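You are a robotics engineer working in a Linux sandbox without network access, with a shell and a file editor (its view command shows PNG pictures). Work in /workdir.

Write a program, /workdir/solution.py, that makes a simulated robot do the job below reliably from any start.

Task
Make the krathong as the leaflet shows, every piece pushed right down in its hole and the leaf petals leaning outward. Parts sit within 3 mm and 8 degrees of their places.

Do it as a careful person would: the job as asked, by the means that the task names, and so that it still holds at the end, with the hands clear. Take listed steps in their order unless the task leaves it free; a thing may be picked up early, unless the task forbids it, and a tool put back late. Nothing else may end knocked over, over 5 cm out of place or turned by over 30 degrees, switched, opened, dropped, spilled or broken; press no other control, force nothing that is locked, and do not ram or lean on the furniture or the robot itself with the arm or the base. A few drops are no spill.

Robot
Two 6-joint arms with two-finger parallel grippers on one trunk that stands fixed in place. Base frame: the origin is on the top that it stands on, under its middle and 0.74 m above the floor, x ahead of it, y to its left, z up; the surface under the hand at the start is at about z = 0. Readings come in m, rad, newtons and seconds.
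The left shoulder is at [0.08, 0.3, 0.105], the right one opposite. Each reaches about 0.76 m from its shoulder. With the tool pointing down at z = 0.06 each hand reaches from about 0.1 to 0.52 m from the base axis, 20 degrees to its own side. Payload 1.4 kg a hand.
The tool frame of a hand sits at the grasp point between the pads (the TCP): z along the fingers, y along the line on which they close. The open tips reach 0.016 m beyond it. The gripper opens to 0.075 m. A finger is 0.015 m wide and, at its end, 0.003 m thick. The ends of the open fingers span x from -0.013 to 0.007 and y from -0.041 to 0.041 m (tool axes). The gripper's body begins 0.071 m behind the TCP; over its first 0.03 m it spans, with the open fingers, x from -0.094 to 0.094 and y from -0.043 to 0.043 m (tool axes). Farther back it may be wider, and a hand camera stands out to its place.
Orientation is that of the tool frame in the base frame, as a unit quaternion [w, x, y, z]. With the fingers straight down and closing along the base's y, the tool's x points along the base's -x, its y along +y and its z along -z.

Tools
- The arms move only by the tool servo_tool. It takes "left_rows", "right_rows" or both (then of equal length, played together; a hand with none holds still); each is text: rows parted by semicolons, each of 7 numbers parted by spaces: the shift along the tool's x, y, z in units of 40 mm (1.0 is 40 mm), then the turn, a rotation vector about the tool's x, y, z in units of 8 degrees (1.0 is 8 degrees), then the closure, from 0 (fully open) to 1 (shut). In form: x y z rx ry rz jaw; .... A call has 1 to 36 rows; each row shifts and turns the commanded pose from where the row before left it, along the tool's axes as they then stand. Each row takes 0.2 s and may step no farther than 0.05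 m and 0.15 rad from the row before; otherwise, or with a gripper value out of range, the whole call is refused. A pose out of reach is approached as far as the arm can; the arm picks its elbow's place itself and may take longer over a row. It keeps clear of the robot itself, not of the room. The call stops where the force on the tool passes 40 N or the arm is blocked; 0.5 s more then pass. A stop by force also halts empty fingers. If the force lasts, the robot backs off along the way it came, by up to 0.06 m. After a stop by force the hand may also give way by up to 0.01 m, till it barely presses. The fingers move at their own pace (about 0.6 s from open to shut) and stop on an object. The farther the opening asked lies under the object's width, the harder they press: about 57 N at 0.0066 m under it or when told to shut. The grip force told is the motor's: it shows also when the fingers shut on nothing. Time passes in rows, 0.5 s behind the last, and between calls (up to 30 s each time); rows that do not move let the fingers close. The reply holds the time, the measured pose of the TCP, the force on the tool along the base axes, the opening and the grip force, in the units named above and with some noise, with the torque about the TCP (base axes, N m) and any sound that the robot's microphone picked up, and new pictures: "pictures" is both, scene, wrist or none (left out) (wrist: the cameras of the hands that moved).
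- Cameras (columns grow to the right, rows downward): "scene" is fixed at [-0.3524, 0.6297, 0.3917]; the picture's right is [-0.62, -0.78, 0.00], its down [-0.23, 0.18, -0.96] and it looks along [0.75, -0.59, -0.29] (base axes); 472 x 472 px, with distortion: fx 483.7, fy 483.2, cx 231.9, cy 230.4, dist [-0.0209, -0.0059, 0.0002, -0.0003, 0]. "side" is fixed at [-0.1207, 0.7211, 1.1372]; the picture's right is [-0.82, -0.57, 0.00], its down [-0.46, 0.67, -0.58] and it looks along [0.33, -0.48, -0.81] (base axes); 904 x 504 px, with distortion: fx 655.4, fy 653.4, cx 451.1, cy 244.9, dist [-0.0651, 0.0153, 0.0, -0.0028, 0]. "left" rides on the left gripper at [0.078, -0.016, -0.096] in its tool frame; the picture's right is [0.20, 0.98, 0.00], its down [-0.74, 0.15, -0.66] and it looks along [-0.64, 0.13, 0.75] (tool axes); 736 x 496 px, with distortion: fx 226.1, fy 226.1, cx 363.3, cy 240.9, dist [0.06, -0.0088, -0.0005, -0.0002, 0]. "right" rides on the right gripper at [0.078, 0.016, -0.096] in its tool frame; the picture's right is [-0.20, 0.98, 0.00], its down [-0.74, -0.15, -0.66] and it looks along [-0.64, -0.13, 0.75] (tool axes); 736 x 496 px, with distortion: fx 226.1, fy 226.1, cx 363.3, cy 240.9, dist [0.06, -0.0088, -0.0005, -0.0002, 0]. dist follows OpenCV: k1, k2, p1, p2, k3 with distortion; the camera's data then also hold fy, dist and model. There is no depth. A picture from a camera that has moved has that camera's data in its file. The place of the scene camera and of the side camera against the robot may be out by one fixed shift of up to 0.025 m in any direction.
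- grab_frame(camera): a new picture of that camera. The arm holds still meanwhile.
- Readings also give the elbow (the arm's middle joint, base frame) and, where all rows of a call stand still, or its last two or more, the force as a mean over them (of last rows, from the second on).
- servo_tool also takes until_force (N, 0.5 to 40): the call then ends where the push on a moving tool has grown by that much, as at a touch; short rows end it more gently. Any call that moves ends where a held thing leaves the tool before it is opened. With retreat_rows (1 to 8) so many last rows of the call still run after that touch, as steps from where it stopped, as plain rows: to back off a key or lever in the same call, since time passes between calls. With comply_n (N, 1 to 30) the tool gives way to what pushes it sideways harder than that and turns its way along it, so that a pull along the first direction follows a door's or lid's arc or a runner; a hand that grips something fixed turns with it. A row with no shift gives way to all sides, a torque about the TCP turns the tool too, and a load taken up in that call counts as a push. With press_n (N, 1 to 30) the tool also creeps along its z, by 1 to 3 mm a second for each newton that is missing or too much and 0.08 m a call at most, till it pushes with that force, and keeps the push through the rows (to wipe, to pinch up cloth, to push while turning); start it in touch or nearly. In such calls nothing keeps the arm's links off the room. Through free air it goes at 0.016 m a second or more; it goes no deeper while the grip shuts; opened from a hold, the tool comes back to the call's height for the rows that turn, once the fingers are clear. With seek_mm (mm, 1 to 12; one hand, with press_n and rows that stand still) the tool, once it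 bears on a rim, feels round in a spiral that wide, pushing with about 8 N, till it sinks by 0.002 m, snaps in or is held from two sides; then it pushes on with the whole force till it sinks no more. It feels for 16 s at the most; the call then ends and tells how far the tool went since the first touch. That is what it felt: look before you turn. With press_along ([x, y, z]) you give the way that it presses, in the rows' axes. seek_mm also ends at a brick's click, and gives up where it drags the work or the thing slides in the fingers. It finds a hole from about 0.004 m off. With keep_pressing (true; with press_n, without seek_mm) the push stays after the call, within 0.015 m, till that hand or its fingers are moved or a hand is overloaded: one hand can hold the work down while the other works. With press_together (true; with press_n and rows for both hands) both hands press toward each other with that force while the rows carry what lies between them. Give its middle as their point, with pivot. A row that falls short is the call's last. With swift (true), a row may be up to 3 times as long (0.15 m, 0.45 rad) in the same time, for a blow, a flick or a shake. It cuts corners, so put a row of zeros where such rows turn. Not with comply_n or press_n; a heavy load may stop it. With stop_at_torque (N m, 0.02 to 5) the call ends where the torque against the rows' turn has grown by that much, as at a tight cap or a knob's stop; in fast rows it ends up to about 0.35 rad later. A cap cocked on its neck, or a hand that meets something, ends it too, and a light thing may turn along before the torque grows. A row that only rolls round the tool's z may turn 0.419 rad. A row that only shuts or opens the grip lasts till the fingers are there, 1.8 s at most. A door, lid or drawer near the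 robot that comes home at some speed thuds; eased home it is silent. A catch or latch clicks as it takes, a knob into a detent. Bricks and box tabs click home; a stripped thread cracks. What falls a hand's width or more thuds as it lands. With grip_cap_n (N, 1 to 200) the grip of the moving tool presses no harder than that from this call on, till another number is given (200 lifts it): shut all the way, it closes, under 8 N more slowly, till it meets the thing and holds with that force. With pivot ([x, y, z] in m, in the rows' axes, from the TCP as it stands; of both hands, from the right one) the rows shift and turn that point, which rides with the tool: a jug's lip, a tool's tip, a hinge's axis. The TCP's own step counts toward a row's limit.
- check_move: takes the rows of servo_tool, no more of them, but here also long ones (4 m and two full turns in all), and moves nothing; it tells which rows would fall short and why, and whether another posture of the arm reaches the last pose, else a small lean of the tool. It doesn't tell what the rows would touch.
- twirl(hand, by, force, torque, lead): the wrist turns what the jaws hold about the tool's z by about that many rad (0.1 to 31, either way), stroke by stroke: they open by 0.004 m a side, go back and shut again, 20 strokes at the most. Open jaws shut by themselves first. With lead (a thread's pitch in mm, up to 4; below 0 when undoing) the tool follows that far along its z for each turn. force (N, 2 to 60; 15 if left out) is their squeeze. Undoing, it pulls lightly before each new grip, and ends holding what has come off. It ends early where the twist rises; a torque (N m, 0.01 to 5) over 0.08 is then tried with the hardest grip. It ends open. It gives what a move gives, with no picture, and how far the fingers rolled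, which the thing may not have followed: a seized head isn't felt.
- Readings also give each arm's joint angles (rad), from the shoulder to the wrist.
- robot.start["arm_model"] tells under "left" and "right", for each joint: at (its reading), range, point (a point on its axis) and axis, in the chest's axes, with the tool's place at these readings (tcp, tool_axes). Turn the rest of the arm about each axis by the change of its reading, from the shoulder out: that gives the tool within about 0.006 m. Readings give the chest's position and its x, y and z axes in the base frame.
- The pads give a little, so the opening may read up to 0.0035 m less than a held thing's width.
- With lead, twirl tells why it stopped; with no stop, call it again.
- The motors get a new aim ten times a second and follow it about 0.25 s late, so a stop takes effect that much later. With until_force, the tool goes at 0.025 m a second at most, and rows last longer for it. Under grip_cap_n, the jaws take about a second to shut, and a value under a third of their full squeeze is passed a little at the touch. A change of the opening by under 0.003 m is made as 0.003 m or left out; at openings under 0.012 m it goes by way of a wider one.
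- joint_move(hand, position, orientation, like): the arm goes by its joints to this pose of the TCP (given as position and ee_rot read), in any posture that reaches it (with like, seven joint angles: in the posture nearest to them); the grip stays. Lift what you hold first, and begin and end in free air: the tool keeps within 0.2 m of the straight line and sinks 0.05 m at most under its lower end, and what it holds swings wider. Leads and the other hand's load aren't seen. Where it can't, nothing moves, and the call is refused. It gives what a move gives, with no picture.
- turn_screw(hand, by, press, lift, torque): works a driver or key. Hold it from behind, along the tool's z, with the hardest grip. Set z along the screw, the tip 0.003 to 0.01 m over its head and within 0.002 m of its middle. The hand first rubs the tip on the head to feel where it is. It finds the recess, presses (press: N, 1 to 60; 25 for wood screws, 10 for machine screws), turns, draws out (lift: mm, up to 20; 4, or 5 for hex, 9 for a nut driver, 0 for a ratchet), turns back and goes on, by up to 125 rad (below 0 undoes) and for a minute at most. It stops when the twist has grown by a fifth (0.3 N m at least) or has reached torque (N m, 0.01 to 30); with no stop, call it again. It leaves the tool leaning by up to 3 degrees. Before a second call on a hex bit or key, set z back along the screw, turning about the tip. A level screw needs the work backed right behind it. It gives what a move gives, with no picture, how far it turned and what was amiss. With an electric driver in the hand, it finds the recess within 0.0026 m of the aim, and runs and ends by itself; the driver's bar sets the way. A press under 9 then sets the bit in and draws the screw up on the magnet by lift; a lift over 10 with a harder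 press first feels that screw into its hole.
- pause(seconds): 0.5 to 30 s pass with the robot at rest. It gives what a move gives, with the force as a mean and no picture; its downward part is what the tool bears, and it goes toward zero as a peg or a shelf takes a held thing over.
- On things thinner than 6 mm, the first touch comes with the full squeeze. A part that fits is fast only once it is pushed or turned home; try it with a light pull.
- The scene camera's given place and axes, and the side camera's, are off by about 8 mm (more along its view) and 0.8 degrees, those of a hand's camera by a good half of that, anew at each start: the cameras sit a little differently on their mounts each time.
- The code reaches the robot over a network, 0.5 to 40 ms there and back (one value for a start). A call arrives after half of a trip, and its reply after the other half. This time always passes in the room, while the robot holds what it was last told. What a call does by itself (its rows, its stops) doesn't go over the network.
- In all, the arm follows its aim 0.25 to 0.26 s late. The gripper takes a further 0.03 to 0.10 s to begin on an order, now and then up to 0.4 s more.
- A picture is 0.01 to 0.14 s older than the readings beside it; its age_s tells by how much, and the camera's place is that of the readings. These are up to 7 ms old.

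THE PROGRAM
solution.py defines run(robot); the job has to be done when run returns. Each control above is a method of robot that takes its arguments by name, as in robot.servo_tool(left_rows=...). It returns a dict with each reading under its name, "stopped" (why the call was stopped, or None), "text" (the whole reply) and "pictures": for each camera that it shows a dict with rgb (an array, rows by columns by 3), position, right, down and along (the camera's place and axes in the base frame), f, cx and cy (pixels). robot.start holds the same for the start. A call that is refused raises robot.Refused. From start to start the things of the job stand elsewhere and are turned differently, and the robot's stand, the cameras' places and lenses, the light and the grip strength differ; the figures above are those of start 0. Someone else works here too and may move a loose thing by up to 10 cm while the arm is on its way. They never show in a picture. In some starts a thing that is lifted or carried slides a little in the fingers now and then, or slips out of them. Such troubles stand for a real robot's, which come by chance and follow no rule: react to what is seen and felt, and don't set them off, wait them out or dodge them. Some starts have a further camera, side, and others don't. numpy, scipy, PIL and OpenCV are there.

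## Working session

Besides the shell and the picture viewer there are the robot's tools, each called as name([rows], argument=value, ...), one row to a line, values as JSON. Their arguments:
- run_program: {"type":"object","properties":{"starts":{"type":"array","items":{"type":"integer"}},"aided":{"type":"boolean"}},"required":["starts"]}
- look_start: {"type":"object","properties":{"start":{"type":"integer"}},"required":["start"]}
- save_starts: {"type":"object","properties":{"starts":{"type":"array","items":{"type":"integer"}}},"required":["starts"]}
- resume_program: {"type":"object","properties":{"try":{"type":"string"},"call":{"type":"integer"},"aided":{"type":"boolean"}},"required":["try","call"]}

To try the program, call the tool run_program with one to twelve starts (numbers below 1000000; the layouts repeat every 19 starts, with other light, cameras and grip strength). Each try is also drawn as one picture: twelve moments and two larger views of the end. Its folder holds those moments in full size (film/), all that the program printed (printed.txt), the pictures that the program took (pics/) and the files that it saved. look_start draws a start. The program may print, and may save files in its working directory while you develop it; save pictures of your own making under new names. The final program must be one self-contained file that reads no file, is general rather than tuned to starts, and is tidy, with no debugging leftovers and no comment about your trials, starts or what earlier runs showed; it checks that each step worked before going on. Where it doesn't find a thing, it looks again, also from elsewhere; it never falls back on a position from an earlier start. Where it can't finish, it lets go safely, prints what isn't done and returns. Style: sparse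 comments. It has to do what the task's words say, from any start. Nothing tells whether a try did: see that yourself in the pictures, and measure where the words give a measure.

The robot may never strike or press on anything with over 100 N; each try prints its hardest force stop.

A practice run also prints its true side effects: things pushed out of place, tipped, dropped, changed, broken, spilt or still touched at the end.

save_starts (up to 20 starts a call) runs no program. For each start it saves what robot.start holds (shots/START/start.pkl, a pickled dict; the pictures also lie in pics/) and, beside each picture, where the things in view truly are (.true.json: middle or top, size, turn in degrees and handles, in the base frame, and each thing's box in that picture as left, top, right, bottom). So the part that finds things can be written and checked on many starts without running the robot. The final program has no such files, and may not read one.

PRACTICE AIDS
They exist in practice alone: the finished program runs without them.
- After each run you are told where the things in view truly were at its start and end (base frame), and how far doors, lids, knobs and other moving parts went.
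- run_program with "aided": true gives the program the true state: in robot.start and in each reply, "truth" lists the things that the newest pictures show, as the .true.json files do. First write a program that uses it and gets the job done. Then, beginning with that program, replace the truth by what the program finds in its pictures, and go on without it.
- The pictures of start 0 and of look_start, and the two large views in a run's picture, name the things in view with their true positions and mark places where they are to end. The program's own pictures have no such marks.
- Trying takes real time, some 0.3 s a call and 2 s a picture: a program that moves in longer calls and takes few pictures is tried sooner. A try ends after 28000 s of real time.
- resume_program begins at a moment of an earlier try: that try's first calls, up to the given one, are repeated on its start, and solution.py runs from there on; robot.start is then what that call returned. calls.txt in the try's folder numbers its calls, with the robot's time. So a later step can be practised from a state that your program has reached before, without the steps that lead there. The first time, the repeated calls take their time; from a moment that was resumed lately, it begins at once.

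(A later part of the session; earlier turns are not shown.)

```bash
cd /workdir && cat prog/h_plan.py
```

```text
# ---------------------------------------------------------------- ways to hold a piece

class Grip:
    """The part of a piece that is taken by its sides, and the point by which it is swung (y and z, in mm)."""

    def __init__(self, start, end, lever, width, play, force):
        self.line = along(MM * np.array([0, *start]), MM * np.array([0, *end]), 1.5 * MM)
        self.lever, self.width, self.force = MM * np.array([0, *lever]), width * MM, force
        self.wide, self.slack = (width + play) * MM, max(width + 4, 14) * MM


GRIPS = {'petal': Grip((0.2, 2), (2.8, 26), (10.3, 46), 46.5, 8, 3),
         'marigold': Grip((0, 10), (0, 22), (0, -10), 36, 16, 2), 'amaranth': Grip((0, 9), (0, 20), (0, -10), 25, 16, 1),
         'candle': Grip((0, 44), (0, 56), (0, 10), 12.8, 12, 8), 'incense': Grip((0, 66), (0, 80), (0, 35), 3.6, 16, 8)}
PAD, NOSE = np.array([-0.5 * MM, 0, FINGER[0, 0]]), MM * np.array([1, 0, 12.5])
HOVER, DEPTH, TIP = 40 * MM, 16.4 * MM, -16.4 * MM * EZ
# Where two fingers stand astride an end of a lying piece to shove it: y and z of the place, and their opening.
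FORKS = {'petal': MM * np.array([[0, -5, 28], [10, 48, 26]]), 'marigold': MM * np.array([[0, 0, 18]]),
         'amaranth': MM * np.array([[0, -1, 14]])}
# What it costs to upright a piece in the fingers, and to lay it down and take it again.
UPRIGHTING, DETOUR, HOPELESS = 1.5, 6.0, 7.0
# The farther a part of the hand is from its tips, the more room it wants.
MARGINS = np.minimum(0.06 * norm(hand_balls('left', 0)[:, :3] - PAD), 5 * MM)


def beyond(excess):
    """A cost that rises steeply past a limit."""
    return 3 * np.maximum(excess, 0) / MM


def crowding(room, weight=1.0):
    near = np.exp(-(room - MARGINS).clip(-5 * MM) / (2.5 * MM)).sum(-1)
    return weight * np.log1p(0.1 * near) + beyond(-(room - 0.3 * MARGINS).min(-1) - 0.7 * MM)


def strain(q, least=0.03):
    """The cost of joints near their limits, and of a stretched arm, which holds its aim badly."""
    stretch = np.exp((Q_LOW[2] - np.nan_to_num(q[..., 2]).clip(Q_LOW[2])) / 0.3)
    return 0.5 * np.exp(-(slack(q) - least).clip(0) / 0.08) + 60 * (least - slack(q)).clip(0) + 1.2 * stretch


def ball_gaps(balls, T, thing):
    P = apply(T, balls[..., :3])
    return thing.distance(P.reshape(-1, 3)).reshape(P.shape[:-1]) - balls[..., 3]


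def in_pads(P):
    """How far points in the tool's frame lie inside the pads' outline."""
    x, z = P[..., 0], P[..., 2]
    back = np.interp(-z, -FINGER[:, 0], FINGER[:, 1])
    return np.min([FINGER[0, 0] - z, FINGER_FRONT - x, 0.8 * (x - back), z + 0.03], 0)


def frailty(kind, T):
    """The cost of a shallow hold on a piece at these poses in the tool's frame."""
    grip = GRIPS[kind]
    hold = np.min([np.sort(in_pads(apply(T, grip.line + s * grip.width / 2 * EX)))[:, -3:].mean(1) for s in (-1, 1)], 0)
    return 1.2 * np.exp(-hold.clip(0) / (2.5 * MM)) + beyond(MM - hold)


def grasp_cost(kind, G, width):
    """What speaks against tool poses G in the piece's frame, closing along its x from this opening."""
    grip, shape, back = GRIPS[kind], piece_shape(kind), inv(G)
    free = ball_gaps(hand_balls('left', width), G, shape).min(1)
    wider = shape.rows[np.abs(shape.rows[:, 0, 0]) > grip.width / 2 + MM, 0]
    foul = in_pads(apply(back, wider)).max(1, initial=-1.0)
    shy = 3 * MM if kind in FLOWERS else 1.5 * MM
    middle, askew = apply(back, grip.line.mean(0)), 1 - G[:, 0, 1] ** 2
    # A flower that is to be swung comes part way out of the fingers.
    short = (kind in FLOWERS) * (1 - G[:, 2, 2] ** 2) * (middle[:, 2] - 3 * MM).clip(0) / (12 * MM)
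    return (frailty(kind, back) + 2 * np.exp(-free.clip(0) / shy) + beyond(MM - free)
            + 2 * np.exp(foul.clip(None, 0) / (1.5 * MM)) + beyond(foul + MM) + 9 * askew
            + (middle[:, 1] / (6 * MM)) ** 2 + short)


@functools.lru_cache(None)
def grasps(kind):
    """Square grasps from all sides, each at the best place on the part, and their costs."""
    grip = GRIPS[kind]
    depth, face, lean = map(np.ravel, np.meshgrid(MM * np.array([2.5, 5, 9, 12]), (1, -1), DEG * np.arange(-180, 180, 7.5)))
    R = turn(EX, lean) @ frame(-EZ, face[:, None] * EY)
    G = pose(R, grip.line[:, None] - (R @ (PAD - depth[:, None] * EZ)[..., None])[..., 0])
    cost = np.array([grasp_cost(kind, each, grip.wide) for each in G])
    cost += (norm(grip.line - grip.line.mean(0))[:, None] / 0.025) ** 2
    G, cost = G[cost.argmin(0), np.arange(len(R))], cost.min(0)
    return G[cost < 3], cost[cost < 3]


def spins(kind):
    """Turns about a piece's axis that leave it the same."""
    return pose(turn(EZ, DEG * np.arange(0, 1 if kind == 'petal' else 180, 15)))


# How the pieces lie on a bare table: either face up.
RESTS = {kind: turn(EX, DEG * np.array(tilts)) for kind, tilts in (
    ('petal', (107, -78)), ('marigold', (57, -57)), ('amaranth', (69, -69)), ('candle', (90, -90)), ('incense', (90, -90)))}


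def from_above(R, G):
    """Which grasps can be made on a piece that lies like this."""
    return G[:, :3, 2] @ R[2] < -0.66


def squared(kind, G):
    """Tool poses in the frame of a round piece, with that frame turned so that they close along its x."""
    return G if kind == 'petal' else pose(turn(EZ, -heading(G[..., :3, 1]))) @ G


def aligned(kind, T):
    """A piece's pose in the tool's frame once the fingers have shut: in their middle and, but for a flower, square."""
    middle, x = GRIPS[kind].line.mean(0), T[:3, 0] * np.sign(T[1, 0])
    R = T[:3, :3] if kind in FLOWERS else turn(unit(np.cross(x, EY)), np.arccos(min(x[1], 1))) @ T[:3, :3]
    return pose(R, apply(T, middle) * [1, 0, 1] - R @ middle)


def lean(T):
    """The angle, about the line between the fingers, by which a held piece's axis points past the wrist."""
    return np.arctan2(T[..., 0, 2], -T[..., 2, 2])


def swung(kind, T, angle, pushed=True):
    """A held piece's pose once its lean is less by this angle. Pushed, it swings about the far side of the pinch."""
    line = apply(T, GRIPS[kind].line)
    depth = in_pads(line)
    pinch = line[depth > min(depth.max() - MM, 0)].mean(0)
    pivot = pose(p=pinch + pushed * 5 * MM * unit(pinch - apply(T, GRIPS[kind].lever)))
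    return pivot @ pose(turn(EY, angle)) @ inv(pivot) @ T


def pushing(kind, T, swing, R, parts):
    """Poses of the other hand, in the holding one's frame, as its shut tips come near, swing the piece and draw back."""
    spots, ahead = (apply(swung(kind, T, swing * each), GRIPS[kind].lever) for each in (parts, parts + 0.01))
    R = turn(EY, swing * (parts - 0.5) / 2) @ R[..., None, :, :]
    ways = unit(ahead - spots)
    arc = pose(R, spots - 6 * MM * ways - R @ NOSE)
    near, off = shifted(arc[..., :1, :, :], -10 * MM * ways[0]), shifted(arc[..., -1:, :, :], -4 * MM * ways[-1])
    return np.concatenate([backed(near, 30 * MM), near, arc, off, backed(off, HOVER)], -3)


@functools.lru_cache(None)
def piece_balls(kind):
    balls = []
    for solid in piece_shape(kind).solids:
        P = lattice(solid.points.min(0), solid.points.max(0), MM)
        inside = -solid.distance(P)
        while (inside > 0).any():
            k = inside.argmax()
            balls.append([*P[k], inside[k] + MM])
            inside[norm(P - P[k]) < inside[k] + 6 * MM] = 0
    return np.array(balls)


def load_of(kind, T):
    balls = piece_balls(kind)
    return np.c_[apply(T, balls[:, :3]), balls[:, 3]]


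class Planner(Scout):
    """Chooses grasps, holes, and places to lay a piece down for a better grasp."""

    def __init__(self, robot):
        super().__init__(robot)
        self.failed = []

    def load(self, arm):
        return load_of(arm.held.kind, arm.held.node.T) if arm.held else None

    def free_holes(self, kind):
        return [k for k, (name, _) in enumerate(HOLES) if name == kind and k not in self.seated]

    def hole(self, k):
        return self.base.T @ HOLES[k][1]

    def in_hole(self, piece):
        tip = apply(piece.T, -14 * MM * EZ)[None]
        return piece.T[2, 2] > 0.9 and any(holder.distance(tip)[0] < -2 * MM for holder in self.holders())

    def rate(self, arm, T, width, things, rise=None, limit=HOPELESS):
        """What it costs to stand at these tool poses, to come and go along the fingers, and to rise so far."""
        shape, T = T.shape[:-2], T.reshape(-1, 4, 4)
        stands = [(T, 0.03, 1), (backed(T, 0.012), -0.02, 0.3), (backed(T, HOVER), -0.14, 0.3)]
        stands += [] if rise is None else [(shifted(T, rise), 0.01, 0.3)]
        cost, postures, width = np.zeros(len(T)), [], np.broadcast_to(width, shape).ravel()
        for poses, least, weight in stands:
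            postures.append(arm.joints(poses))
            cost += strain(postures[-1], least) * (0.4 + 0.6 * weight)
        for q, (_, _, weight) in zip(postures, stands):
            k = cost < limit
            if k.any():
                cost[k] += crowding(self.room(arm, q[k].clip(Q_LOW, Q_HIGH), width[k], things, each=True), weight)
        for old in self.failed:
            far, wide = gap(T, old)
            cost += 1.5 * np.exp(-far / 0.03 - wide / 0.4)
        return np.where(cost < limit, cost, np.inf).reshape(shape)

    def rate_setting(self, arm, kind, G, k, limit=3.5):
        """The cost of setting a piece in a hole, for each of these grasps and each turn about its axis."""
        balls = load_of(kind, self.hole(k))
        cost = self.rate(arm, self.hole(k) @ spins(kind) @ G[:, None], GRIPS[kind].slack,
                         self.obstacles(self.seated.get(k)), (DEPTH + 12 * MM) * EZ, limit)
        covered = gaps(balls[:, :3], balls[:, 3], self.loose).min() < -MM
        blind = unit(apply(G, arm.mount()[:3, 3]) - TIP)[:, 2] > 0.75
        return cost + (2 * (1 + G[:, 2, 2]) + 0.4 * blind + DETOUR * covered)[:, None]

    def outlook(self, kind):
        """For each arm and square grasp, the cost of setting; and how much each free hole is needed for other pieces."""
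        (G, cost), holes = grasps(kind), self.free_holes(kind)
        leans, faces = lean(inv(G)), G[:, 0, 1] > 0
        swings = np.abs(leans[:, None] - leans)
        uprighting = np.where((faces[:, None] == faces) & (np.abs(leans[:, None]) < 150 * DEG),
                              UPRIGHTING + (swings / (95 * DEG)) ** 4, np.inf)
        tables = {}
        for arm in self.arms:
            direct = np.transpose([self.rate_setting(arm, kind, G, k).min(1) + 0.5 * cost for k in holes])
            tables[arm] = np.minimum(direct, (uprighting[..., None] + direct).min(1))
        demand = np.zeros(len(holes))
        for piece in self.loose:
            if piece.kind == kind == 'petal':
                usable = from_above(piece.T[:3, :3], G)
                reaches = np.any([tables[arm][usable & (slack(arm.joints(piece.T @ G)) > 0.05)].min(0, initial=9) < DETOUR
                                  for arm in self.arms], 0)
                demand += reaches / max(reaches.sum(), 1)
        return SimpleNamespace(holes=holes, demand=2 * demand,
                               costs={arm: (table + 2 * demand).min(1) for arm, table in tables.items()})

    def onward(self, kind, arm, outlook):
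        """What is still to pay once the arm has a piece, for each square grasp."""
        awkward = np.min([grasps(kind)[0][:, :3, 2] @ R[2] for R in RESTS[kind]], 0) + 0.75
        return np.minimum(outlook.costs[arm], outlook.demand.min() + DETOUR + 6 * awkward.clip(0))

    def plan_pick(self, piece, arm, outlook, rounds, near=None, but=None):
        """The best way for this arm to take the piece: square grasps first, then small changes to them."""
        kind, others = piece.kind, self.obstacles(but or piece)
        grip, square, onward = GRIPS[kind], grasps(kind)[0], self.onward(kind, arm, outlook)
        rise = (DEPTH + 3 * MM) * piece.T[:3, 2] if self.in_hole(piece) else None
        weights = np.array([1, 1, 1, 20])

        def judge(T, width):
            cost = self.rate(arm, T, width, others, rise, 90)
            k = np.flatnonzero(np.isfinite(cost))
            G = squared(kind, inv(piece.T) @ T[k])
            cost[k] += grasp_cost(kind, G, width[k]) if len(k) else 0
            total = cost.copy()
            total[k] += onward[cdist((G * weights).reshape(-1, 16), (square * weights).reshape(-1, 16)).argmin(1)]
            return cost, total

        if near:
            T, width = (piece.T @ near.G)[None], np.array([near.width])
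        else:
            skews = turn(EZ, DEG * np.array([0, -18, 18] * (kind == 'petal') or [0]))
            turns = spins(kind) @ pose(p=grip.line.mean(0)) @ pose(skews) @ pose(p=-grip.line.mean(0))
            T = (piece.T @ turns[:, None] @ square).reshape(-1, 4, 4)
            T = T[T[:, 2, 2] < -0.3]
            width = np.full(len(T), grip.wide)
        cost, total = judge(T, width)
        for scale in np.geomspace(0.6 if near else 1.5, 0.25, rounds):
            best = np.argsort(total)[:24]
            k = np.repeat(best[np.isfinite(total[best])], 16)
            if not len(k):
                break
            moves = scale * RNG.normal(size=(len(k), 6)) * np.repeat([1.5 * MM, 7 * DEG], 3) * (RNG.random((len(k), 6)) < 0.6)
            moves[::16] = 0
            T = T[k] @ pose(p=PAD) @ twist(moves) @ pose(p=-PAD)
            width = (width[k] + moves[:, 1] * RNG.normal(0, 2, len(k))).clip(grip.slack, grip.wide + 8 * MM)
            cost, total = judge(T, width)
            keep = total.reshape(-1, 16).argmin(1) + np.arange(0, len(k), 16)
            T, width, cost, total = T[keep], width[keep], cost[keep], total[keep]
        k = total.argmin()
        lifted = load_of(kind, shifted(piece.T, 8 * MM * EZ))
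        covered = gaps(lifted[:, :3], lifted[:, 3], [other for other in self.loose if other is not piece]).min() < -MM
        ease = 0.7 * (kind == 'petal' and rise is not None)
        return SimpleNamespace(piece=piece, arm=arm, G=inv(piece.T) @ T[k], width=width[k], outlook=outlook, risk=cost[k],
                               onward=np.nan_to_num(total[k]) - cost[k], cost=total[k] + ease + 3 * covered + 3 * (not piece.sure))

    def choose(self, pieces, outlook):
        """The cheapest way to take one of these pieces; None if there is no safe one."""
        rough = [self.plan_pick(piece, arm, outlook, 0) for piece in pieces for arm in self.arms]
        best = None
        for plan in sorted((plan for plan in rough if np.isfinite(plan.cost)), key=lambda plan: plan.cost):
            if best and (plan.cost - 0.9 * plan.risk > best.cost or best.risk < 2.2):
                continue
            plan = self.plan_pick(plan.piece, plan.arm, outlook, 4 if plan.risk < 2 else 12)
            if plan.risk < HOPELESS and (not best or plan.cost < best.cost):
                best = plan
        return best

    def plan_shove(self, piece, outlook):
        """A straight shove that takes a lying piece to where the fingers have room; None if there is no such."""
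        kind, things, count = piece.kind, self.obstacles(piece), 6000
        if kind not in FORKS or abs(piece.T[2, 2]) > 0.7:
            return None
        forks = FORKS[kind][RNG.integers(len(FORKS[kind]), size=count)]
        bend, length = RNG.normal(0, 15 * DEG, count), RNG.uniform(0.02, 0.2, count)
        ways = polar(heading(piece.T[:, 2]) + np.pi * (forks[:, 1] > 0.03) + bend)
        across = np.cross(EZ, ways)
        contact = apply(piece.T, np.c_[np.zeros(count), forks[:, :2]])
        starts = contact + RNG.uniform(-3 * MM, 3 * MM, (count, 1)) * across
        parts = np.linspace(0, 1, 7)
        spots = starts[:, None] + np.outer(length, parts)[..., None] * ways[:, None]
        places = (pose(turn(EZ, bend), spots.swapaxes(0, 1)) @ pose(p=-contact) @ piece.T).swapaxes(0, 1)
        # The piece must not run into anything, and ends within reach with room beside it.
        rims, beside = (np.vstack([GRIPS[kind].line[::5] + s * (GRIPS[kind].width / 2 + more) * EX for s in (-1, 1)])
                        for more in (0, 8 * MM))
        rims = np.vstack([rims, TIP, piece.shape.solids[-1].centre])
        sunk = (clearance(apply(piece.T, rims), things).clip(None, 0) - clearance(apply(places[:, 1:], rims), things)).max((1, 2))
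        free = clearance(apply(places[:, -1], beside) + 8 * MM * EZ, things).min(1)
        far = np.min([norm(apply(places[:, -1], piece.shape.hull.centre) - foot(hand)) for hand in SIDE], 0)
        cost = (beyond(sunk - 2 * MM) / 3 + 3 * np.exp(-free.clip(0) / (4 * MM)) + 8 * length + (bend / (25 * DEG)) ** 2
                + 60 * (np.abs(far - 0.3) - 0.16).clip(0))
        k = np.repeat(np.argsort(cost)[:150], 30)
        pitch, roll, sink = RNG.normal(0, 30 * DEG, len(k)), RNG.normal(0, 9 * DEG, len(k)), RNG.uniform(0, 7 * MM, len(k))
        R = turn(across[k], pitch) @ turn(ways[k], roll) @ frame(-EZ, RNG.choice([-1, 1], (len(k), 1)) * ways[k])
        tips = np.concatenate([spots[k, :1] - 8 * MM * ways[k, None], spots[k, 2::2]], 1) - sink[:, None, None] * EZ
        paths = pose(R[:, None], tips - (R @ PAD)[:, None])
        cost = cost[k] + 2 * np.exp(-sink / (2 * MM)) + (roll / (15 * DEG)) ** 2 + (pitch / (60 * DEG)) ** 2
        options = []
        for arm in self.arms:
            total = cost + strain(arm.joints(paths)).max(1)
            n = np.argsort(total)[:min(500, (total < 12).sum())]
            if len(n):
                total = cost[n] + self.rate(arm, paths[n], forks[k[n], 2:], things, limit=12).max(1)
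                total += beyond(MM - ball_gaps(hand_balls(arm.hand, forks[k[n], 2]), paths[n, 0], piece).min(1))
                options += [SimpleNamespace(piece=piece, arm=arm, path=paths[m], width=forks[k[m], 2], end=places[k[m], -1], cost=each)
                            for m, each in zip(n, total) if each < 12]
        options = sorted(options, key=lambda plan: plan.cost)[:8]
        for plan in options:
            moved = Piece(kind, plan.end)
            plan.cost += min(self.plan_pick(moved, arm, outlook, 0, but=piece).risk for arm in self.arms)
        return min((plan for plan in options if plan.cost < 20), key=lambda plan: plan.cost, default=None)

    def plan_setting(self, arm, outlook, T):
        """For each of these poses of the held piece in the fingers, the cost of the best hole, that hole, and the turn."""
        kind = arm.held.kind
        cost = np.stack([self.rate_setting(arm, kind, inv(T), k, 5.5) + demand
                         for k, demand in zip(outlook.holes, outlook.demand)], 1)
        best = [np.unravel_index(each.argmin(), each.shape) for each in cost]
        return [SimpleNamespace(cost=each[n, m], hole=outlook.holes[n], spin=spins(kind)[m]) for each, (n, m) in zip(cost, best)]

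    def rate_pushes(self, arm, swing):
        """Ways to turn the other hand for a push on the held piece, and their costs."""
        kind, T, parts = arm.held.kind, arm.held.node.T, np.linspace(0, 1, 3)
        way = np.diff(apply(swung(kind, T, swing * parts[::2]), GRIPS[kind].lever), axis=0)
        R = frame(unit(way) + RNG.normal(0, 0.7, (600, 3)), RNG.normal(size=(600, 3)))
        path, pusher = pushing(kind, T, swing, R, parts), hand_balls(self.other(arm).hand, 0)
        holder = hand_balls(arm.hand, arm.width)
        shank = pusher[norm(pusher[:, :3] - NOSE) > 9 * MM]
        cost = (1 - R[:, :, 2] @ unit(way[0])) + 0.6 * (kind != 'petal') * (1 - np.abs(R[:, 1, 0]))
        for n, part in zip((4, 2, 3, 1, 0, 6), (1, 0, 0.5, 0, 0, 1)):
            k = np.flatnonzero(cost < 5)
            hands = ball_gaps(pusher, path[k, n], Balls(holder[:, :3], holder[:, 3])).min(1)
            free = ball_gaps(shank, path[k, n], Thing(arm.held.shape, swung(kind, T, swing * part))).min(1)
            cost[k] += 6 * np.exp(-hands.clip(0) / (3 * MM)) + beyond(3 * MM - hands) + beyond(MM - free)
        k = np.argsort(cost)[:min(40, (cost < 4).sum())]
        return R[k], path[k][:, [0, 2, 4, 6]], cost[k]

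    def plan_meeting(self, arm, swing):
        """Where the hands meet, low over the table, so that the other one can swing the held piece."""
        helper, things, count = self.other(arm), self.obstacles(), 5000
        R, paths, costs = self.rate_pushes(arm, swing)
        if not len(R):
            return None
        spots = RNG.uniform((0.15, -0.3, 0.08), (0.5, 0.3, 0.3), (count, 3))
        pitch, yaw, roll = RNG.uniform([-0.6, -1.3, -2], [2, 1.3, 2], (count, 3)).T
        T = pose(turn(EZ, heading(spots - foot(arm.hand))) @ turn(EY, pitch) @ turn(EZ, yaw) @ turn(EX, roll) @ TOOL_AT_REST, spots)
        q = arm.joints(T)
        over_base = np.exp(-(norm((spots - self.base.T[:3, 3])[:, :2]) / 0.1) ** 4)
        cost = strain(q, 0.1) + 8 * spots[:, 2] + 0.7 * over_base
        k = np.argsort(cost)[:1500]
        k = k[self.room(arm, np.nan_to_num(q[k]), arm.width, things, self.load(arm)) > 2 * ROOM][:600]
        others = helper.joints(T[k, None, None] @ paths)
        cost = cost[k, None] + costs + strain(others, 0.08).max(-1)
        n, m = np.arange(len(k)), (cost + RNG.random(cost.shape)).argmin(1)
        q, others, cost = q[k], others[n, m].clip(Q_LOW, Q_HIGH), cost[n, m]
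        for n in np.argsort(cost)[:(cost < 10).sum()]:
            (a, ra), (b, rb) = arm.balls(q[n][None], arm.width), helper.balls(others[n], 0)
            apart = np.min([cdist(a[0], each) for each in b], 0) - ra[:, None] - rb
            if min(apart[:LINKS].min(), apart[:, :LINKS].min()) > 25 * MM and self.room(helper, others[n], 0, things).min() > 2 * ROOM:
                return SimpleNamespace(q=q[n], R=R[m[n]], swing=swing, cost=cost[n])
        return None

    def plan_upright(self, arm, outlook, limit):
        """How to swing the held piece in the fingers, so that setting it costs less than the limit; None if there is no way."""
        kind, T = arm.held.kind, arm.held.node.T
        swings = lean(T) - DEG * np.arange(-48, 49, 8)
        ends = swung(kind, T, swings)
        setting = np.array([plan.cost for plan in self.plan_setting(arm, outlook, ends)]) + 2 * frailty(kind, ends)
        cost = 0.6 * setting + 0.4 * ndimage.maximum_filter1d(setting, 3).clip(None, setting + 4) + 0.4 * np.abs(swings)
        for k in np.argsort(cost)[:5]:
            for most in (100 * DEG, 50 * DEG) if setting[k] + UPRIGHTING < limit and abs(swings[k]) > 6 * DEG else ():
                plan = self.plan_meeting(arm, swings[k].clip(-most, most))
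                if plan:
                    return plan
        return None

    def plan_rest(self, arm, outlook):
        """A tool pose at which to lay the held piece on a free part of the table, where it is best taken again."""
        kind, count, things = arm.held.kind, 12000, self.obstacles()
        shape, G = piece_shape(kind), grasps(kind)[0]
        spots = RNG.uniform((0.13, -0.5, 0.01), (0.52, 0.5, 0.01), (count, 3))
        free = np.min([thing.distance(spots) for thing in things], 0) - shape.hull.radius
        spots, free = spots[free > 0], free[free > 0]
        rests = turn(EZ, RNG.uniform(-np.pi, np.pi, len(spots))) @ RESTS[kind][RNG.integers(2, size=len(spots))]
        errors = RNG.normal(0, 1, (len(spots), 3)) * RNG.random((len(spots), 1)) * DEG * np.array([22, 0, 14])

        def lying(R):
            heights = -(R[:, 2] @ shape.points.T).min(1, keepdims=True)
            return pose(R, (spots - R @ shape.hull.centre) * [1, 1, 0] + heights * EZ)

        T = shifted(lying(rests @ rot(errors)), MM * EZ) @ inv(arm.held.node.T)
        cost = (norm(errors) / (18 * DEG)) ** 2 + 3 * np.exp(-free / 0.02) + strain(arm.joints(T)) + 9 * (T[:, 2, 2] > -0.55)
        places, best = lying(rests), (np.inf, None)
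        for k in np.argsort(cost + RNG.random(len(cost)))[:80]:
            total = cost[k] + self.rate(arm, T[k], GRIPS[kind].wide, things)
            if total < best[0]:
                usable = from_above(rests[k], G)
                again = [self.rate(each, places[k] @ G[usable], GRIPS[kind].wide, things)
                         + np.minimum(outlook.costs[each][usable], DETOUR) for each in self.arms]
                best = min(best, (total + min(np.min(again), 2 * DETOUR), T[k]), key=lambda option: option[0])
        return best[1]
```

```bash
cd /workdir && cat prog/i_work.py prog/j_job.py
```

```text
# ---------------------------------------------------------------- taking and setting pieces

JAW_STIFFNESS = 5.3 / MM
STEADY = 0.4 * MM, 0.08 * DEG
CREEP, JOLT = (0.1 * MM, 0.3 * DEG), ((0.6 * MM, 0.2 * MM, 0.6 * MM), (0.5 * DEG, 1.5 * DEG, 0.5 * DEG))
SLIP = (3 * MM, MM, 3 * MM), (3 * DEG, 10 * DEG, 3 * DEG)
# How a held piece may have moved: along its axis in mm, and about the line between the fingers in degrees.
SLIPS = [(0, 0), (4, 0), (-5, 0), (0, 12), (0, -12), (8, 0), (4, 20), (4, -20), (-10, 0), (0, 30), (0, -30),
         (0, 50), (0, -50), (0, 75), (0, -75)]


def off_place(kind, T):
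    """How far, and by what angle, a piece is from its place, given its pose in the hole's frame."""
    return norm(T[:3, 3]), norm(rotvec(T)) if kind == 'petal' else np.arccos(min(T[2, 2], 1))


def in_place(kind, T):
    far, wide = off_place(kind, T)
    return far < (3.3 if kind == 'marigold' else 2.6) * MM and wide < 7.5 * DEG


def tip_doubt(piece):
    """By how much, and in which level direction, the place of a fitted piece's tip is least sure."""
    J = piece.T[:2, :3] @ np.hstack([np.eye(3), np.cross(np.eye(3), TIP).T])
    variances, ways = np.linalg.eigh(J @ piece.node.cover @ J.T)
    return np.sqrt(variances[1]), np.r_[ways[:, 1], 0]


class Worker(Planner):
    """Handles one piece at a time, and checks each step in the pictures."""

    def __init__(self, robot):
        super().__init__(robot)
        self.stale, self.attempt = False, None

    def fix(self, arms, pieces, holders=()):
        """Takes pictures, and fits the hands' poses and these pieces to them."""
        views = [self.look(arm) for arm in arms]
        for view in views:
            if view.arm.held:
                view.arm.held.node.parent = view.node
        others = self.things() + [arm.held for arm in arms if arm.held]
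        matches = fit(views, self.pin(holders, STEADY) + pieces, others, (6, 3, 2, 1.5))
        if holders and self.gone(matches, holders[0]):
            self.stale = True
            raise Setback('the base or a rack has been moved')
        for view in views:
            view.arm.drift = view.node.T @ inv(view.arm.tool()) @ view.arm.drift
        for piece in pieces:
            piece.quality = quality(matches, piece) - max(0.4 - tint_share(views, piece), 0) * (piece.kind != 'incense')
        return SimpleNamespace(views=views, matches=matches, others=others)

    def holders_near(self, spot):
        ranked = sorted((holder.distance(spot[None])[0], k) for k, holder in enumerate(self.holders()))
        return [self.holders()[k] for far, k in ranked if far < 0.12]

    def withdraw(self, arm, far=HOVER):
        """Moves the hand out of a tight place by the clearest straight way."""
        T = arm.tool()
        mix = np.linspace(0, 1, 5)[:, None]
        ways = mix * EZ - (1 - mix) * T[:3, 2]
        ways = unit(np.vstack([ways, np.repeat(ways, 8, 0) + RNG.normal(0, 0.3, (40, 3))]))
        q = arm.joints(shifted(T, far * np.array([0.1, 0.25, 0.5, 1])[:, None, None] * ways).reshape(-1, 4, 4))
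        other = self.other(arm)
        things = self.obstacles() + [self.as_obstacle(other, margin=0)]
        room = self.room(arm, np.nan_to_num(q).clip(Q_LOW, Q_HIGH), arm.width, things, self.load(arm), True)
        cost = np.log1p(np.exp(-room.clip(-5 * MM) / (2 * MM)).sum(1)) + 10 * (-slack(q)).clip(0) + 9 * (slack(q) < -0.14)
        cost = cost.reshape(4, -1).sum(0) + 0.5 * (np.arange(len(ways)) > 4)
        self.slide(arm, shifted(T, far * ways[np.argmin(cost)]), 5 * MM)

    def refit(self, arm, piece):
        """Looks at a loose piece from where the hand is."""
        piece.node.loosen(((2 * MM, 2 * MM, 0.4 * MM), (1.5 * DEG, 1.5 * DEG, 4 * DEG)))
        T, known = piece.T, piece.quality
        seen = self.fix([arm], [piece], self.holders_near(T[:3, 3]))
        if piece.quality < SURE[piece.kind] - 0.17:
            piece.node.reset(T)
            whole = len(piece.shape.outline(apply(inv(T), seen.views[0].eye()))[0])
            piece.quality = known * (agreement(seen.matches, piece)[1] < 0.3 * whole)
            if not piece.quality:
                raise Setback('the %s is not where it was' % piece.kind)
        piece.quality = max(piece.quality, known)

    def hold(self, arm, kind, T):
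        """Notes a piece as held about like this."""
        arm.held = Piece(kind, T, ((2 * MM, 0.7 * MM, 2 * MM), (4 * DEG, 8 * DEG, 4 * DEG)))
        arm.held.shape = piece_shape(kind, 1.0 if kind in STICKS else round(np.clip(arm.width / GRIPS[kind].width, 0.7, 1), 2))
        arm.held.node.cover = np.linalg.inv(arm.held.node.info)

    def close(self, arm, piece):
        """Shuts the fingers on a piece; tells whether they have it."""
        kind, grip = piece.kind, GRIPS[piece.kind]
        T = aligned(kind, inv(squared(kind, inv(piece.T) @ arm.tool())))
        for _ in range(3):
            self.grip(arm, 0, grip_cap_n=grip.force)
            arm.read(self.robot.pause(seconds=0.5))
            squeeze = arm.squeeze
            if kind not in STICKS:
                # An order this near to the jaws' own aim leaves them as they are, so they don't bite again.
                self.grip(arm, arm.width - arm.squeeze / JAW_STIFFNESS + 1.4 * MM)
            if arm.width < 0.55 * grip.width:
                return False
            if min(squeeze, arm.squeeze) > 0.7 or arm.width < 0.88 * grip.width:
                break
        self.hold(arm, kind, T)
        return True

    def release(self, arm):
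        """Opens the fingers; the piece is noted where they had it."""
        piece = Piece(arm.held.kind, arm.tool() @ arm.held.node.T, (2 * MM, 4 * DEG))
        piece.quality, arm.held = 0, None
        self.loose.append(piece)
        self.grip(arm, GRIPS[piece.kind].slack, grip_cap_n=200)
        return piece

    def buried(self, piece):
        """Whether a pose puts the piece's tip into the base where there is no hole."""
        tip = apply(inv(self.base.T) @ piece.T, TIP)
        return (self.base.shape.distance(tip[None])[0] < -1.5 * MM
                and min(norm((tip - T[:3, 3])[:2]) for _, T in HOLES) > 3 * MM)

    def check_hold(self, arm, arms, holders=(), touched=False):
        """Finds how the piece sits in the fingers; it may have slid, or swung about the line between them."""
        piece = arm.held
        piece.node.loosen(JOLT if touched else CREEP)
        before = piece.node.T
        seen = self.fix(arms, [piece], holders)

        def finding(matches, doubt, fits):
            return evidence(matches, piece, doubt + 0.2 * self.buried(piece)), piece.node.T, piece.node.cover, fits

        found = [finding(seen.matches, 0, piece.quality)]
        for slide, angle in SLIPS:
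            if max(found, key=lambda each: each[0])[3] > SURE[piece.kind] + 0.08 and not (touched and len(found) < 3):
                break
            piece.node.reset(swung(piece.kind, before, angle * DEG, False) @ pose(p=slide * MM * EZ), SLIP)
            matches = fit(seen.views, [piece], seen.others, (8, 5, 3, 2, 1.5), [view.node for view in seen.views])
            found.append(finding(matches, 0.06 + abs(angle) / 800, quality(matches, piece)))
        _, piece.node.T, piece.node.cover, piece.quality = max(found, key=lambda each: each[0])
        pinched = in_pads(apply(piece.node.T, GRIPS[piece.kind].line)).max() > -2 * MM
        blind = piece.quality < SURE[piece.kind] - 0.17
        if arm.width < 0.55 * GRIPS[piece.kind].width or arm.squeeze < 0.6 and (blind or not pinched):
            self.release(arm)
            raise Setback('the %s has left the fingers' % piece.kind)
        return seen

    def pick(self, plan):
        arm, piece, kind, grip = plan.arm, plan.piece, plan.piece.kind, GRIPS[plan.piece.kind]
        arm.asked, self.attempt = plan.width, piece.T @ plan.G
        self.travel(arm, arm.joints(backed(self.attempt, HOVER)), make_way=True)
        self.refit(arm, piece)
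        plan = self.plan_pick(piece, arm, plan.outlook, 4, plan)
        if plan.risk > HOPELESS + 1:
            raise Setback('no room for the fingers')
        arm.asked, T = plan.width, piece.T @ plan.G
        centre = apply(piece.T, grip.line.mean(0))
        self.settle(arm, backed(T, 14 * MM), MM, PAD)
        self.refit(arm, piece)
        T = self.attempt = shifted(T, apply(piece.T, grip.line.mean(0)) - centre)
        tips = apply(T, PAD + np.outer([-0.5, 0.5], EY) * (plan.width + 3 * MM))
        low = clearance(tips - MM * EZ, self.holders()).min() < 1.5 * MM
        self.settle(arm, backed(T, 4 * MM), MM, PAD, 0.7)
        self.slide(arm, shifted(T, -MM * low * EZ), 3 * MM, 0.6)
        if kind in FLOWERS and plan.width > grip.width + 12 * MM:
            self.grip(arm, grip.width + 8 * MM)
        standing = self.in_hole(piece)
        if not self.close(arm, piece):
            self.grip(arm, plan.width, grip_cap_n=200)
            piece.quality = 0
            raise Setback('the fingers missed the %s' % kind)
        self.loose.remove(piece)
        if standing:
            self.slide(arm, shifted(T, (DEPTH + 5 * MM) * piece.T[:3, 2]), 3 * MM)
        self.withdraw(arm, 15 * MM if standing else 30 * MM)
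        self.check_hold(arm, [arm])

    def shove(self, plan):
        """Pushes a lying piece along, with the fingers astride its end."""
        arm, piece, centre = plan.arm, plan.piece, plan.piece.centre
        arm.asked, self.attempt = plan.width, plan.path[0]
        self.travel(arm, arm.joints(backed(plan.path[0], HOVER)), make_way=True)
        self.refit(arm, piece)
        path = shifted(plan.path, (piece.centre - centre) * [1, 1, 0])
        self.settle(arm, backed(path[0], 10 * MM), MM, PAD)
        piece.quality = 0
        for k, T in enumerate(path):
            self.slide(arm, T, 4 * MM)
            piece.node.reset(shifted(plan.end, T[:3, 3] - path[-1, :3, 3]) if k else piece.T)
            self.settle(arm, T, 1.3 * MM, PAD, 0.5)
        self.slide(arm, shifted(T, 6 * MM * unit(path[0, :3, 3] - T[:3, 3])))
        self.withdraw(arm)

    def upright(self, arm, plan):
        """Swings the piece in the light grip, by a push of the other hand's shut fingers."""
        helper, kind, goal = self.other(arm), arm.held.kind, lean(arm.held.node.T) - plan.swing

        def path():
            return arm.tool() @ pushing(kind, arm.held.node.T, lean(arm.held.node.T) - goal, plan.R, np.linspace(0, 1, 8))

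        self.travel(arm, plan.q, make_way=True)
        self.grip(helper, 0)
        self.travel(helper, helper.joints(path()[0]))
        self.check_hold(arm, self.arms)
        self.settle(helper, path()[1], MM, NOSE)
        self.check_hold(arm, self.arms)
        stops = path()
        self.slide(helper, stops[2:-2], 2.5 * MM, 0.4)
        self.hold(arm, kind, swung(kind, arm.held.node.T, lean(arm.held.node.T) - goal))
        self.slide(helper, stops[-2:], 5 * MM)
        self.check_hold(arm, self.arms, touched=True)

    def lay_down(self, arm, outlook):
        T = self.plan_rest(arm, outlook)
        if T is None:
            raise Setback('no place to lay the %s down' % arm.held.kind)
        self.travel(arm, arm.joints(backed(T, HOVER)), make_way=True)
        self.settle(arm, shifted(T, 4 * MM * EZ), 1.5 * MM)
        self.slide(arm, T, 2 * MM)
        self.grip(arm, GRIPS[self.release(arm).kind].wide)
        self.withdraw(arm)

    def watch(self, arm, T, hole, unsure):
        """Takes the other hand's camera to where it sees the hole and the piece over it, across the unsure direction."""
        helper, piece = self.other(arm), arm.held
        stands = arm.joints(np.array([T, shifted(T, 30 * MM * EZ), backed(T, HOVER)])).clip(Q_LOW, Q_HIGH)
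        points = apply(hole, np.vstack([MOUTHS[piece.kind][::2], along(3 * MM * EZ, 35 * MM * EZ, 4 * MM)]))
        helper.asked = OPEN
        q = self.viewpoints(helper, hole[:3, 3] + 0.02 * EZ, (0.13, 0.26), (12, 65), 900,
                            [self.as_obstacle(arm, each, GRIPS[piece.kind].wide) for each in stands])
        if not len(q):
            return
        eyes = (helper.tool(q) @ helper.mount())[:, :3, 3]
        seen = self.in_sight(helper, q, points, 40)
        hiding = [*arm.blockers(), *self.seated.values()]
        hiding += [Thing(piece.shape.solids[-1], arm.tool() @ piece.node.T)] * (piece.kind in FLOWERS)
        for eye, row in zip(eyes, seen):
            for thing in hiding:
                row &= ~thing.crossed(eye, points, MM)
        rays = hole[:3, 3] - eyes
        worth = (seen.mean(1) + 0.05) * (0.15 + np.abs(np.cross(unit(rays), unsure)[:, 2])) / norm(rays)
        if piece.kind == 'petal':
            worth *= 0.2 + np.minimum(np.abs(unit(rays) @ hole[:3, 1]) / 0.45, 1)
        for k in np.argsort(-worth)[:4]:
            path = self.route(helper, q[k], self.obstacles(), 60)
            if path is not None:
                helper.drift, helper.lead = np.eye(4), np.zeros(3)
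                self.play(helper, [*path, q[k], q[k]])
                return

    def locate(self, arm, T, hole):
        """Looks from new sides till the place of the held piece's tip is sure."""
        for _ in range(3):
            self.watch(arm, T, hole, tip_doubt(arm.held)[1])
            self.check_hold(arm, self.arms, [self.base])
            if tip_doubt(arm.held)[0] < 0.25 * MM and arm.held.quality > 0.5:
                break

    def seat(self, piece, k):
        self.loose.remove(piece)
        piece.node, piece.quality, self.seated[k] = Node(HOLES[k][1], parent=self.base.node), 1.0, piece
        self.base.shape = base_shape(tuple(sorted(self.seated)))

    def suspects(self, views, holes, unseen):
        """Those of the holes whose pieces the pictures show out of place; a hidden piece counts if `unseen`."""
        found = []
        for k in holes:
            piece = self.seated[k]
            piece.node.reset(HOLES[k][1], ((0.6 * MM, 0.6 * MM, 3 * MM), 4 * DEG))
            matches = fit(views, [piece], self.things(), (5, 3, 2, 1.5), [self.base.node] + [view.node for view in views])
            fine = quality(matches, piece) > SURE[piece.kind] - 0.17 and in_place(piece.kind, inv(HOLES[k][1]) @ piece.node.T)
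            if not fine and (unseen or agreement(matches, piece)[1] > 30):
                found.append(k)
        return found

    def inspect(self, holes):
        """Looks at seated pieces from new sides; one that is twice not seen in its place counts as loose again."""
        for first in (True, False):
            if holes:
                points, views = np.vstack([apply(self.hole(k), np.outer([0.01, 0.03], EZ)) for k in holes]), []
                others = [piece for k, piece in self.seated.items() if k not in holes]
                for arm in self.arms:
                    views += self.survey(arm, points, 2 + (len(holes) > 5), (0.17, 0.25), views, others)
                if self.gone(self.align(views), self.base):
                    self.stale = True
                    raise Setback('the base has been moved')
                holes = self.suspects(views, holes, first)
        for k in holes:
            piece = self.seated.pop(k)
            piece.node, piece.quality = Node(piece.T), 0
            self.loose.append(piece)
        self.base.shape = base_shape(tuple(sorted(self.seated)))

    def set_in(self, arm, k, spin):
        """Feels the held piece's tip into a hole, takes it right down and lets go."""
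        piece, kind, aside = arm.held, arm.held.kind, np.zeros(3)

        def goal(height):
            return shifted(self.hole(k) @ spin @ inv(piece.node.T), height * EZ)

        def tip():
            return apply(piece.T, TIP) - self.hole(k)[:3, 3]

        def lowest():
            for height in MM * np.array([-2, 0, 3, 6]):
                if np.isfinite(self.rate(arm, goal(height), GRIPS[kind].slack, self.obstacles(), DEPTH * EZ, HOPELESS + 2)):
                    return height
            raise Setback('the %s has turned in the fingers' % kind)

        self.attempt = goal(0)
        self.travel(arm, arm.joints(goal(DEPTH + 12 * MM)), make_way=True)
        self.check_hold(arm, [arm], [self.base])
        for attempt in range(9):
            if attempt % 3 == 0:
                self.locate(arm, goal(0), self.hole(k))
            for _ in range(3):
                lowest()
                self.settle(arm, goal(DEPTH + 5 * MM), 0.8 * MM, apply(piece.node.T, TIP))
                read = apply(arm.tool() @ piece.node.T, TIP)
                self.check_hold(arm, self.arms, [self.base])
                if norm(apply(piece.T, TIP) - read) < 1.5 * MM:
                    break
            self.settle(arm, shifted(goal(DEPTH + 1.8 * MM), aside), 0.45 * MM, apply(piece.node.T, TIP), 0.6)
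            self.slide(arm, shifted(goal(DEPTH - 5 * MM), aside), 0.5 * MM, 0.5)
            self.check_hold(arm, self.arms, [self.base], True)
            if tip()[2] < -2.5 * MM and norm(tip()[:2]) < 2.5 * MM:
                break
            aside = ((-0.35 * tip()).clip(-MM, MM) + RNG.normal(0, 0.12 * MM * min(attempt + 1, 4), 3)) * [1, 1, 0]
            self.slide(arm, shifted(arm.tool(), 10 * MM * EZ), 3 * MM)
            self.check_hold(arm, self.arms, [self.base], True)
        else:
            raise Setback('the %s did not go in' % kind)
        for _ in range(2):
            low = lowest()
            self.slide(arm, goal(low), 0.9 * MM, 0.4)
            self.check_hold(arm, self.arms, [self.base], True)
            if tip()[2] + DEPTH < max(low, 0) + 3 * MM:
                break
        self.seat(self.release(arm), k)
        self.withdraw(arm)
        self.inspect(self.suspects(self.fix(self.arms, [], [self.base]).views, [k], True))

    def carry_on(self, arm):
        """Sets the held piece, uprighting it first where that helps; else lays it down for a better grasp."""
        outlook = self.outlook(arm.held.kind)
        for attempt in range(4):
            plan = self.plan_setting(arm, outlook, arm.held.node.T[None])[0]
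            swing = attempt < 3 and plan.cost > outlook.demand.min() + 2.5 and self.plan_upright(arm, outlook, plan.cost)
            if not swing:
                break
            self.upright(arm, swing)
        if np.isfinite(plan.cost):
            self.set_in(arm, plan.hole, plan.spin)
        else:
            self.lay_down(arm, outlook)


# ---------------------------------------------------------------- the job

class Job(Worker):
    """Works through the leaflet, and looks again whenever the map is in doubt."""

    def count_seated(self):
        for piece in list(self.loose):
            for k in self.free_holes(piece.kind):
                if piece.quality > SURE[piece.kind] - 0.1 and in_place(piece.kind, inv(self.hole(k)) @ piece.T):
                    self.seat(piece, k)

    def look_again(self):
        """Maps the table anew."""
        self.park()
        self.unseen = [block((0.14, -0.8, 0), (0.7, 0.7, 0.15))] * self.stale
        try:
            views = [view for arm in self.arms for view in self.sweep(arm, 7)]
            matches = self.align(views)
            if self.gone(matches, self.base):
                above = []
                for arm in self.arms:
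                    above += self.survey(arm, apply(self.base.T, ring(0.1)), 2, (0.26, 0.34), above)
                self.trace_base(above)
                views += above
            if any(self.gone(matches, rack) for rack in self.racks):
                self.racks = [locate_rack([view for view in views if view.arm is arm], arm.hand) or rack
                              for arm, rack in zip(self.arms, self.racks)]
        finally:
            self.unseen = []
        self.stale = False
        self.search(views)

    def clear_doubts(self, kind):
        for piece in [piece for piece in self.loose if not piece.sure and piece.kind == kind]:
            for radius in (0.06, 0.13):
                if self.missing(kind):
                    self.look_closer(piece.centre, radius)
        if self.missing(kind) and not any(piece.kind == kind and piece.sure for piece in self.loose):
            self.look_again()
        self.count_seated()

    def work_on(self, kind):
        """Does the next step for this kind of piece."""
        if self.stale:
            self.look_again()
        for arm in self.arms:
            if arm.held:
                return self.carry_on(arm)
        self.clear_doubts(kind)
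        if not self.free_holes(kind):
            return None
        pieces, outlook = [piece for piece in self.loose if piece.kind == kind], self.outlook(kind)
        plan = self.choose(pieces, outlook)
        if not plan or plan.risk > 4.5:
            for piece in [plan.piece] if plan else pieces:
                shove = piece.sure and self.plan_shove(piece, outlook)
                if shove and (not plan or shove.cost < 2 * plan.risk - 4):
                    return self.shove(shove)
        if not plan:
            raise Setback('no %s can be taken' % kind)
        return self.pick(plan)

    def attempted(self, step, *arguments):
        """Tells whether a step worked; if not, the hands are taken clear and its pose is shunned from then on."""
        self.attempt = None
        try:
            step(*arguments)
            return True
        except (Setback, self.robot.Refused, ValueError, IndexError) as why:
            print('Setback:', why)
        self.failed += [self.attempt] * (self.attempt is not None)
        for arm in self.arms:
            if self.room(arm, arm.q[None], arm.width, self.obstacles(), self.load(arm))[0] < 6 * MM:
                with contextlib.suppress(Setback, self.robot.Refused):
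                    self.withdraw(arm, 30 * MM)
        return False

    def let_go(self):
        for arm in self.arms:
            for _ in range(3):
                if arm.held:
                    self.attempted(self.lay_down, arm, self.outlook(arm.held.kind))

    def set_kind(self, kind):
        setbacks = 0
        for _ in range(4 * len(self.free_holes(kind)) + 14):
            if not self.free_holes(kind) or setbacks > 7:
                break
            done = len(self.seated)
            setbacks += not self.attempted(self.work_on, kind)
            setbacks *= len(self.seated) <= done
        self.let_go()

    def set_all(self):
        for _ in range(3):
            for kind in COUNTS:
                self.set_kind(kind)
            seated = set(self.seated)
            if self.stale:
                self.attempted(self.look_again)
            if self.attempted(self.inspect, sorted(seated)) and seated == set(self.seated):
                break

    def make(self):
        if any(self.attempted(self.look_around) for _ in range(3)):
            self.set_all()
        any(self.attempted(self.park) for _ in range(3))
        for kind in COUNTS:
            if self.free_holes(kind):
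                print('Not done: %d of %d %s holes are not filled' % (len(self.free_holes(kind)), COUNTS[kind], kind))
        if len(self.seated) == len(HOLES):
            print('The krathong is made.')


def run(robot):
    Job(robot).make()
```

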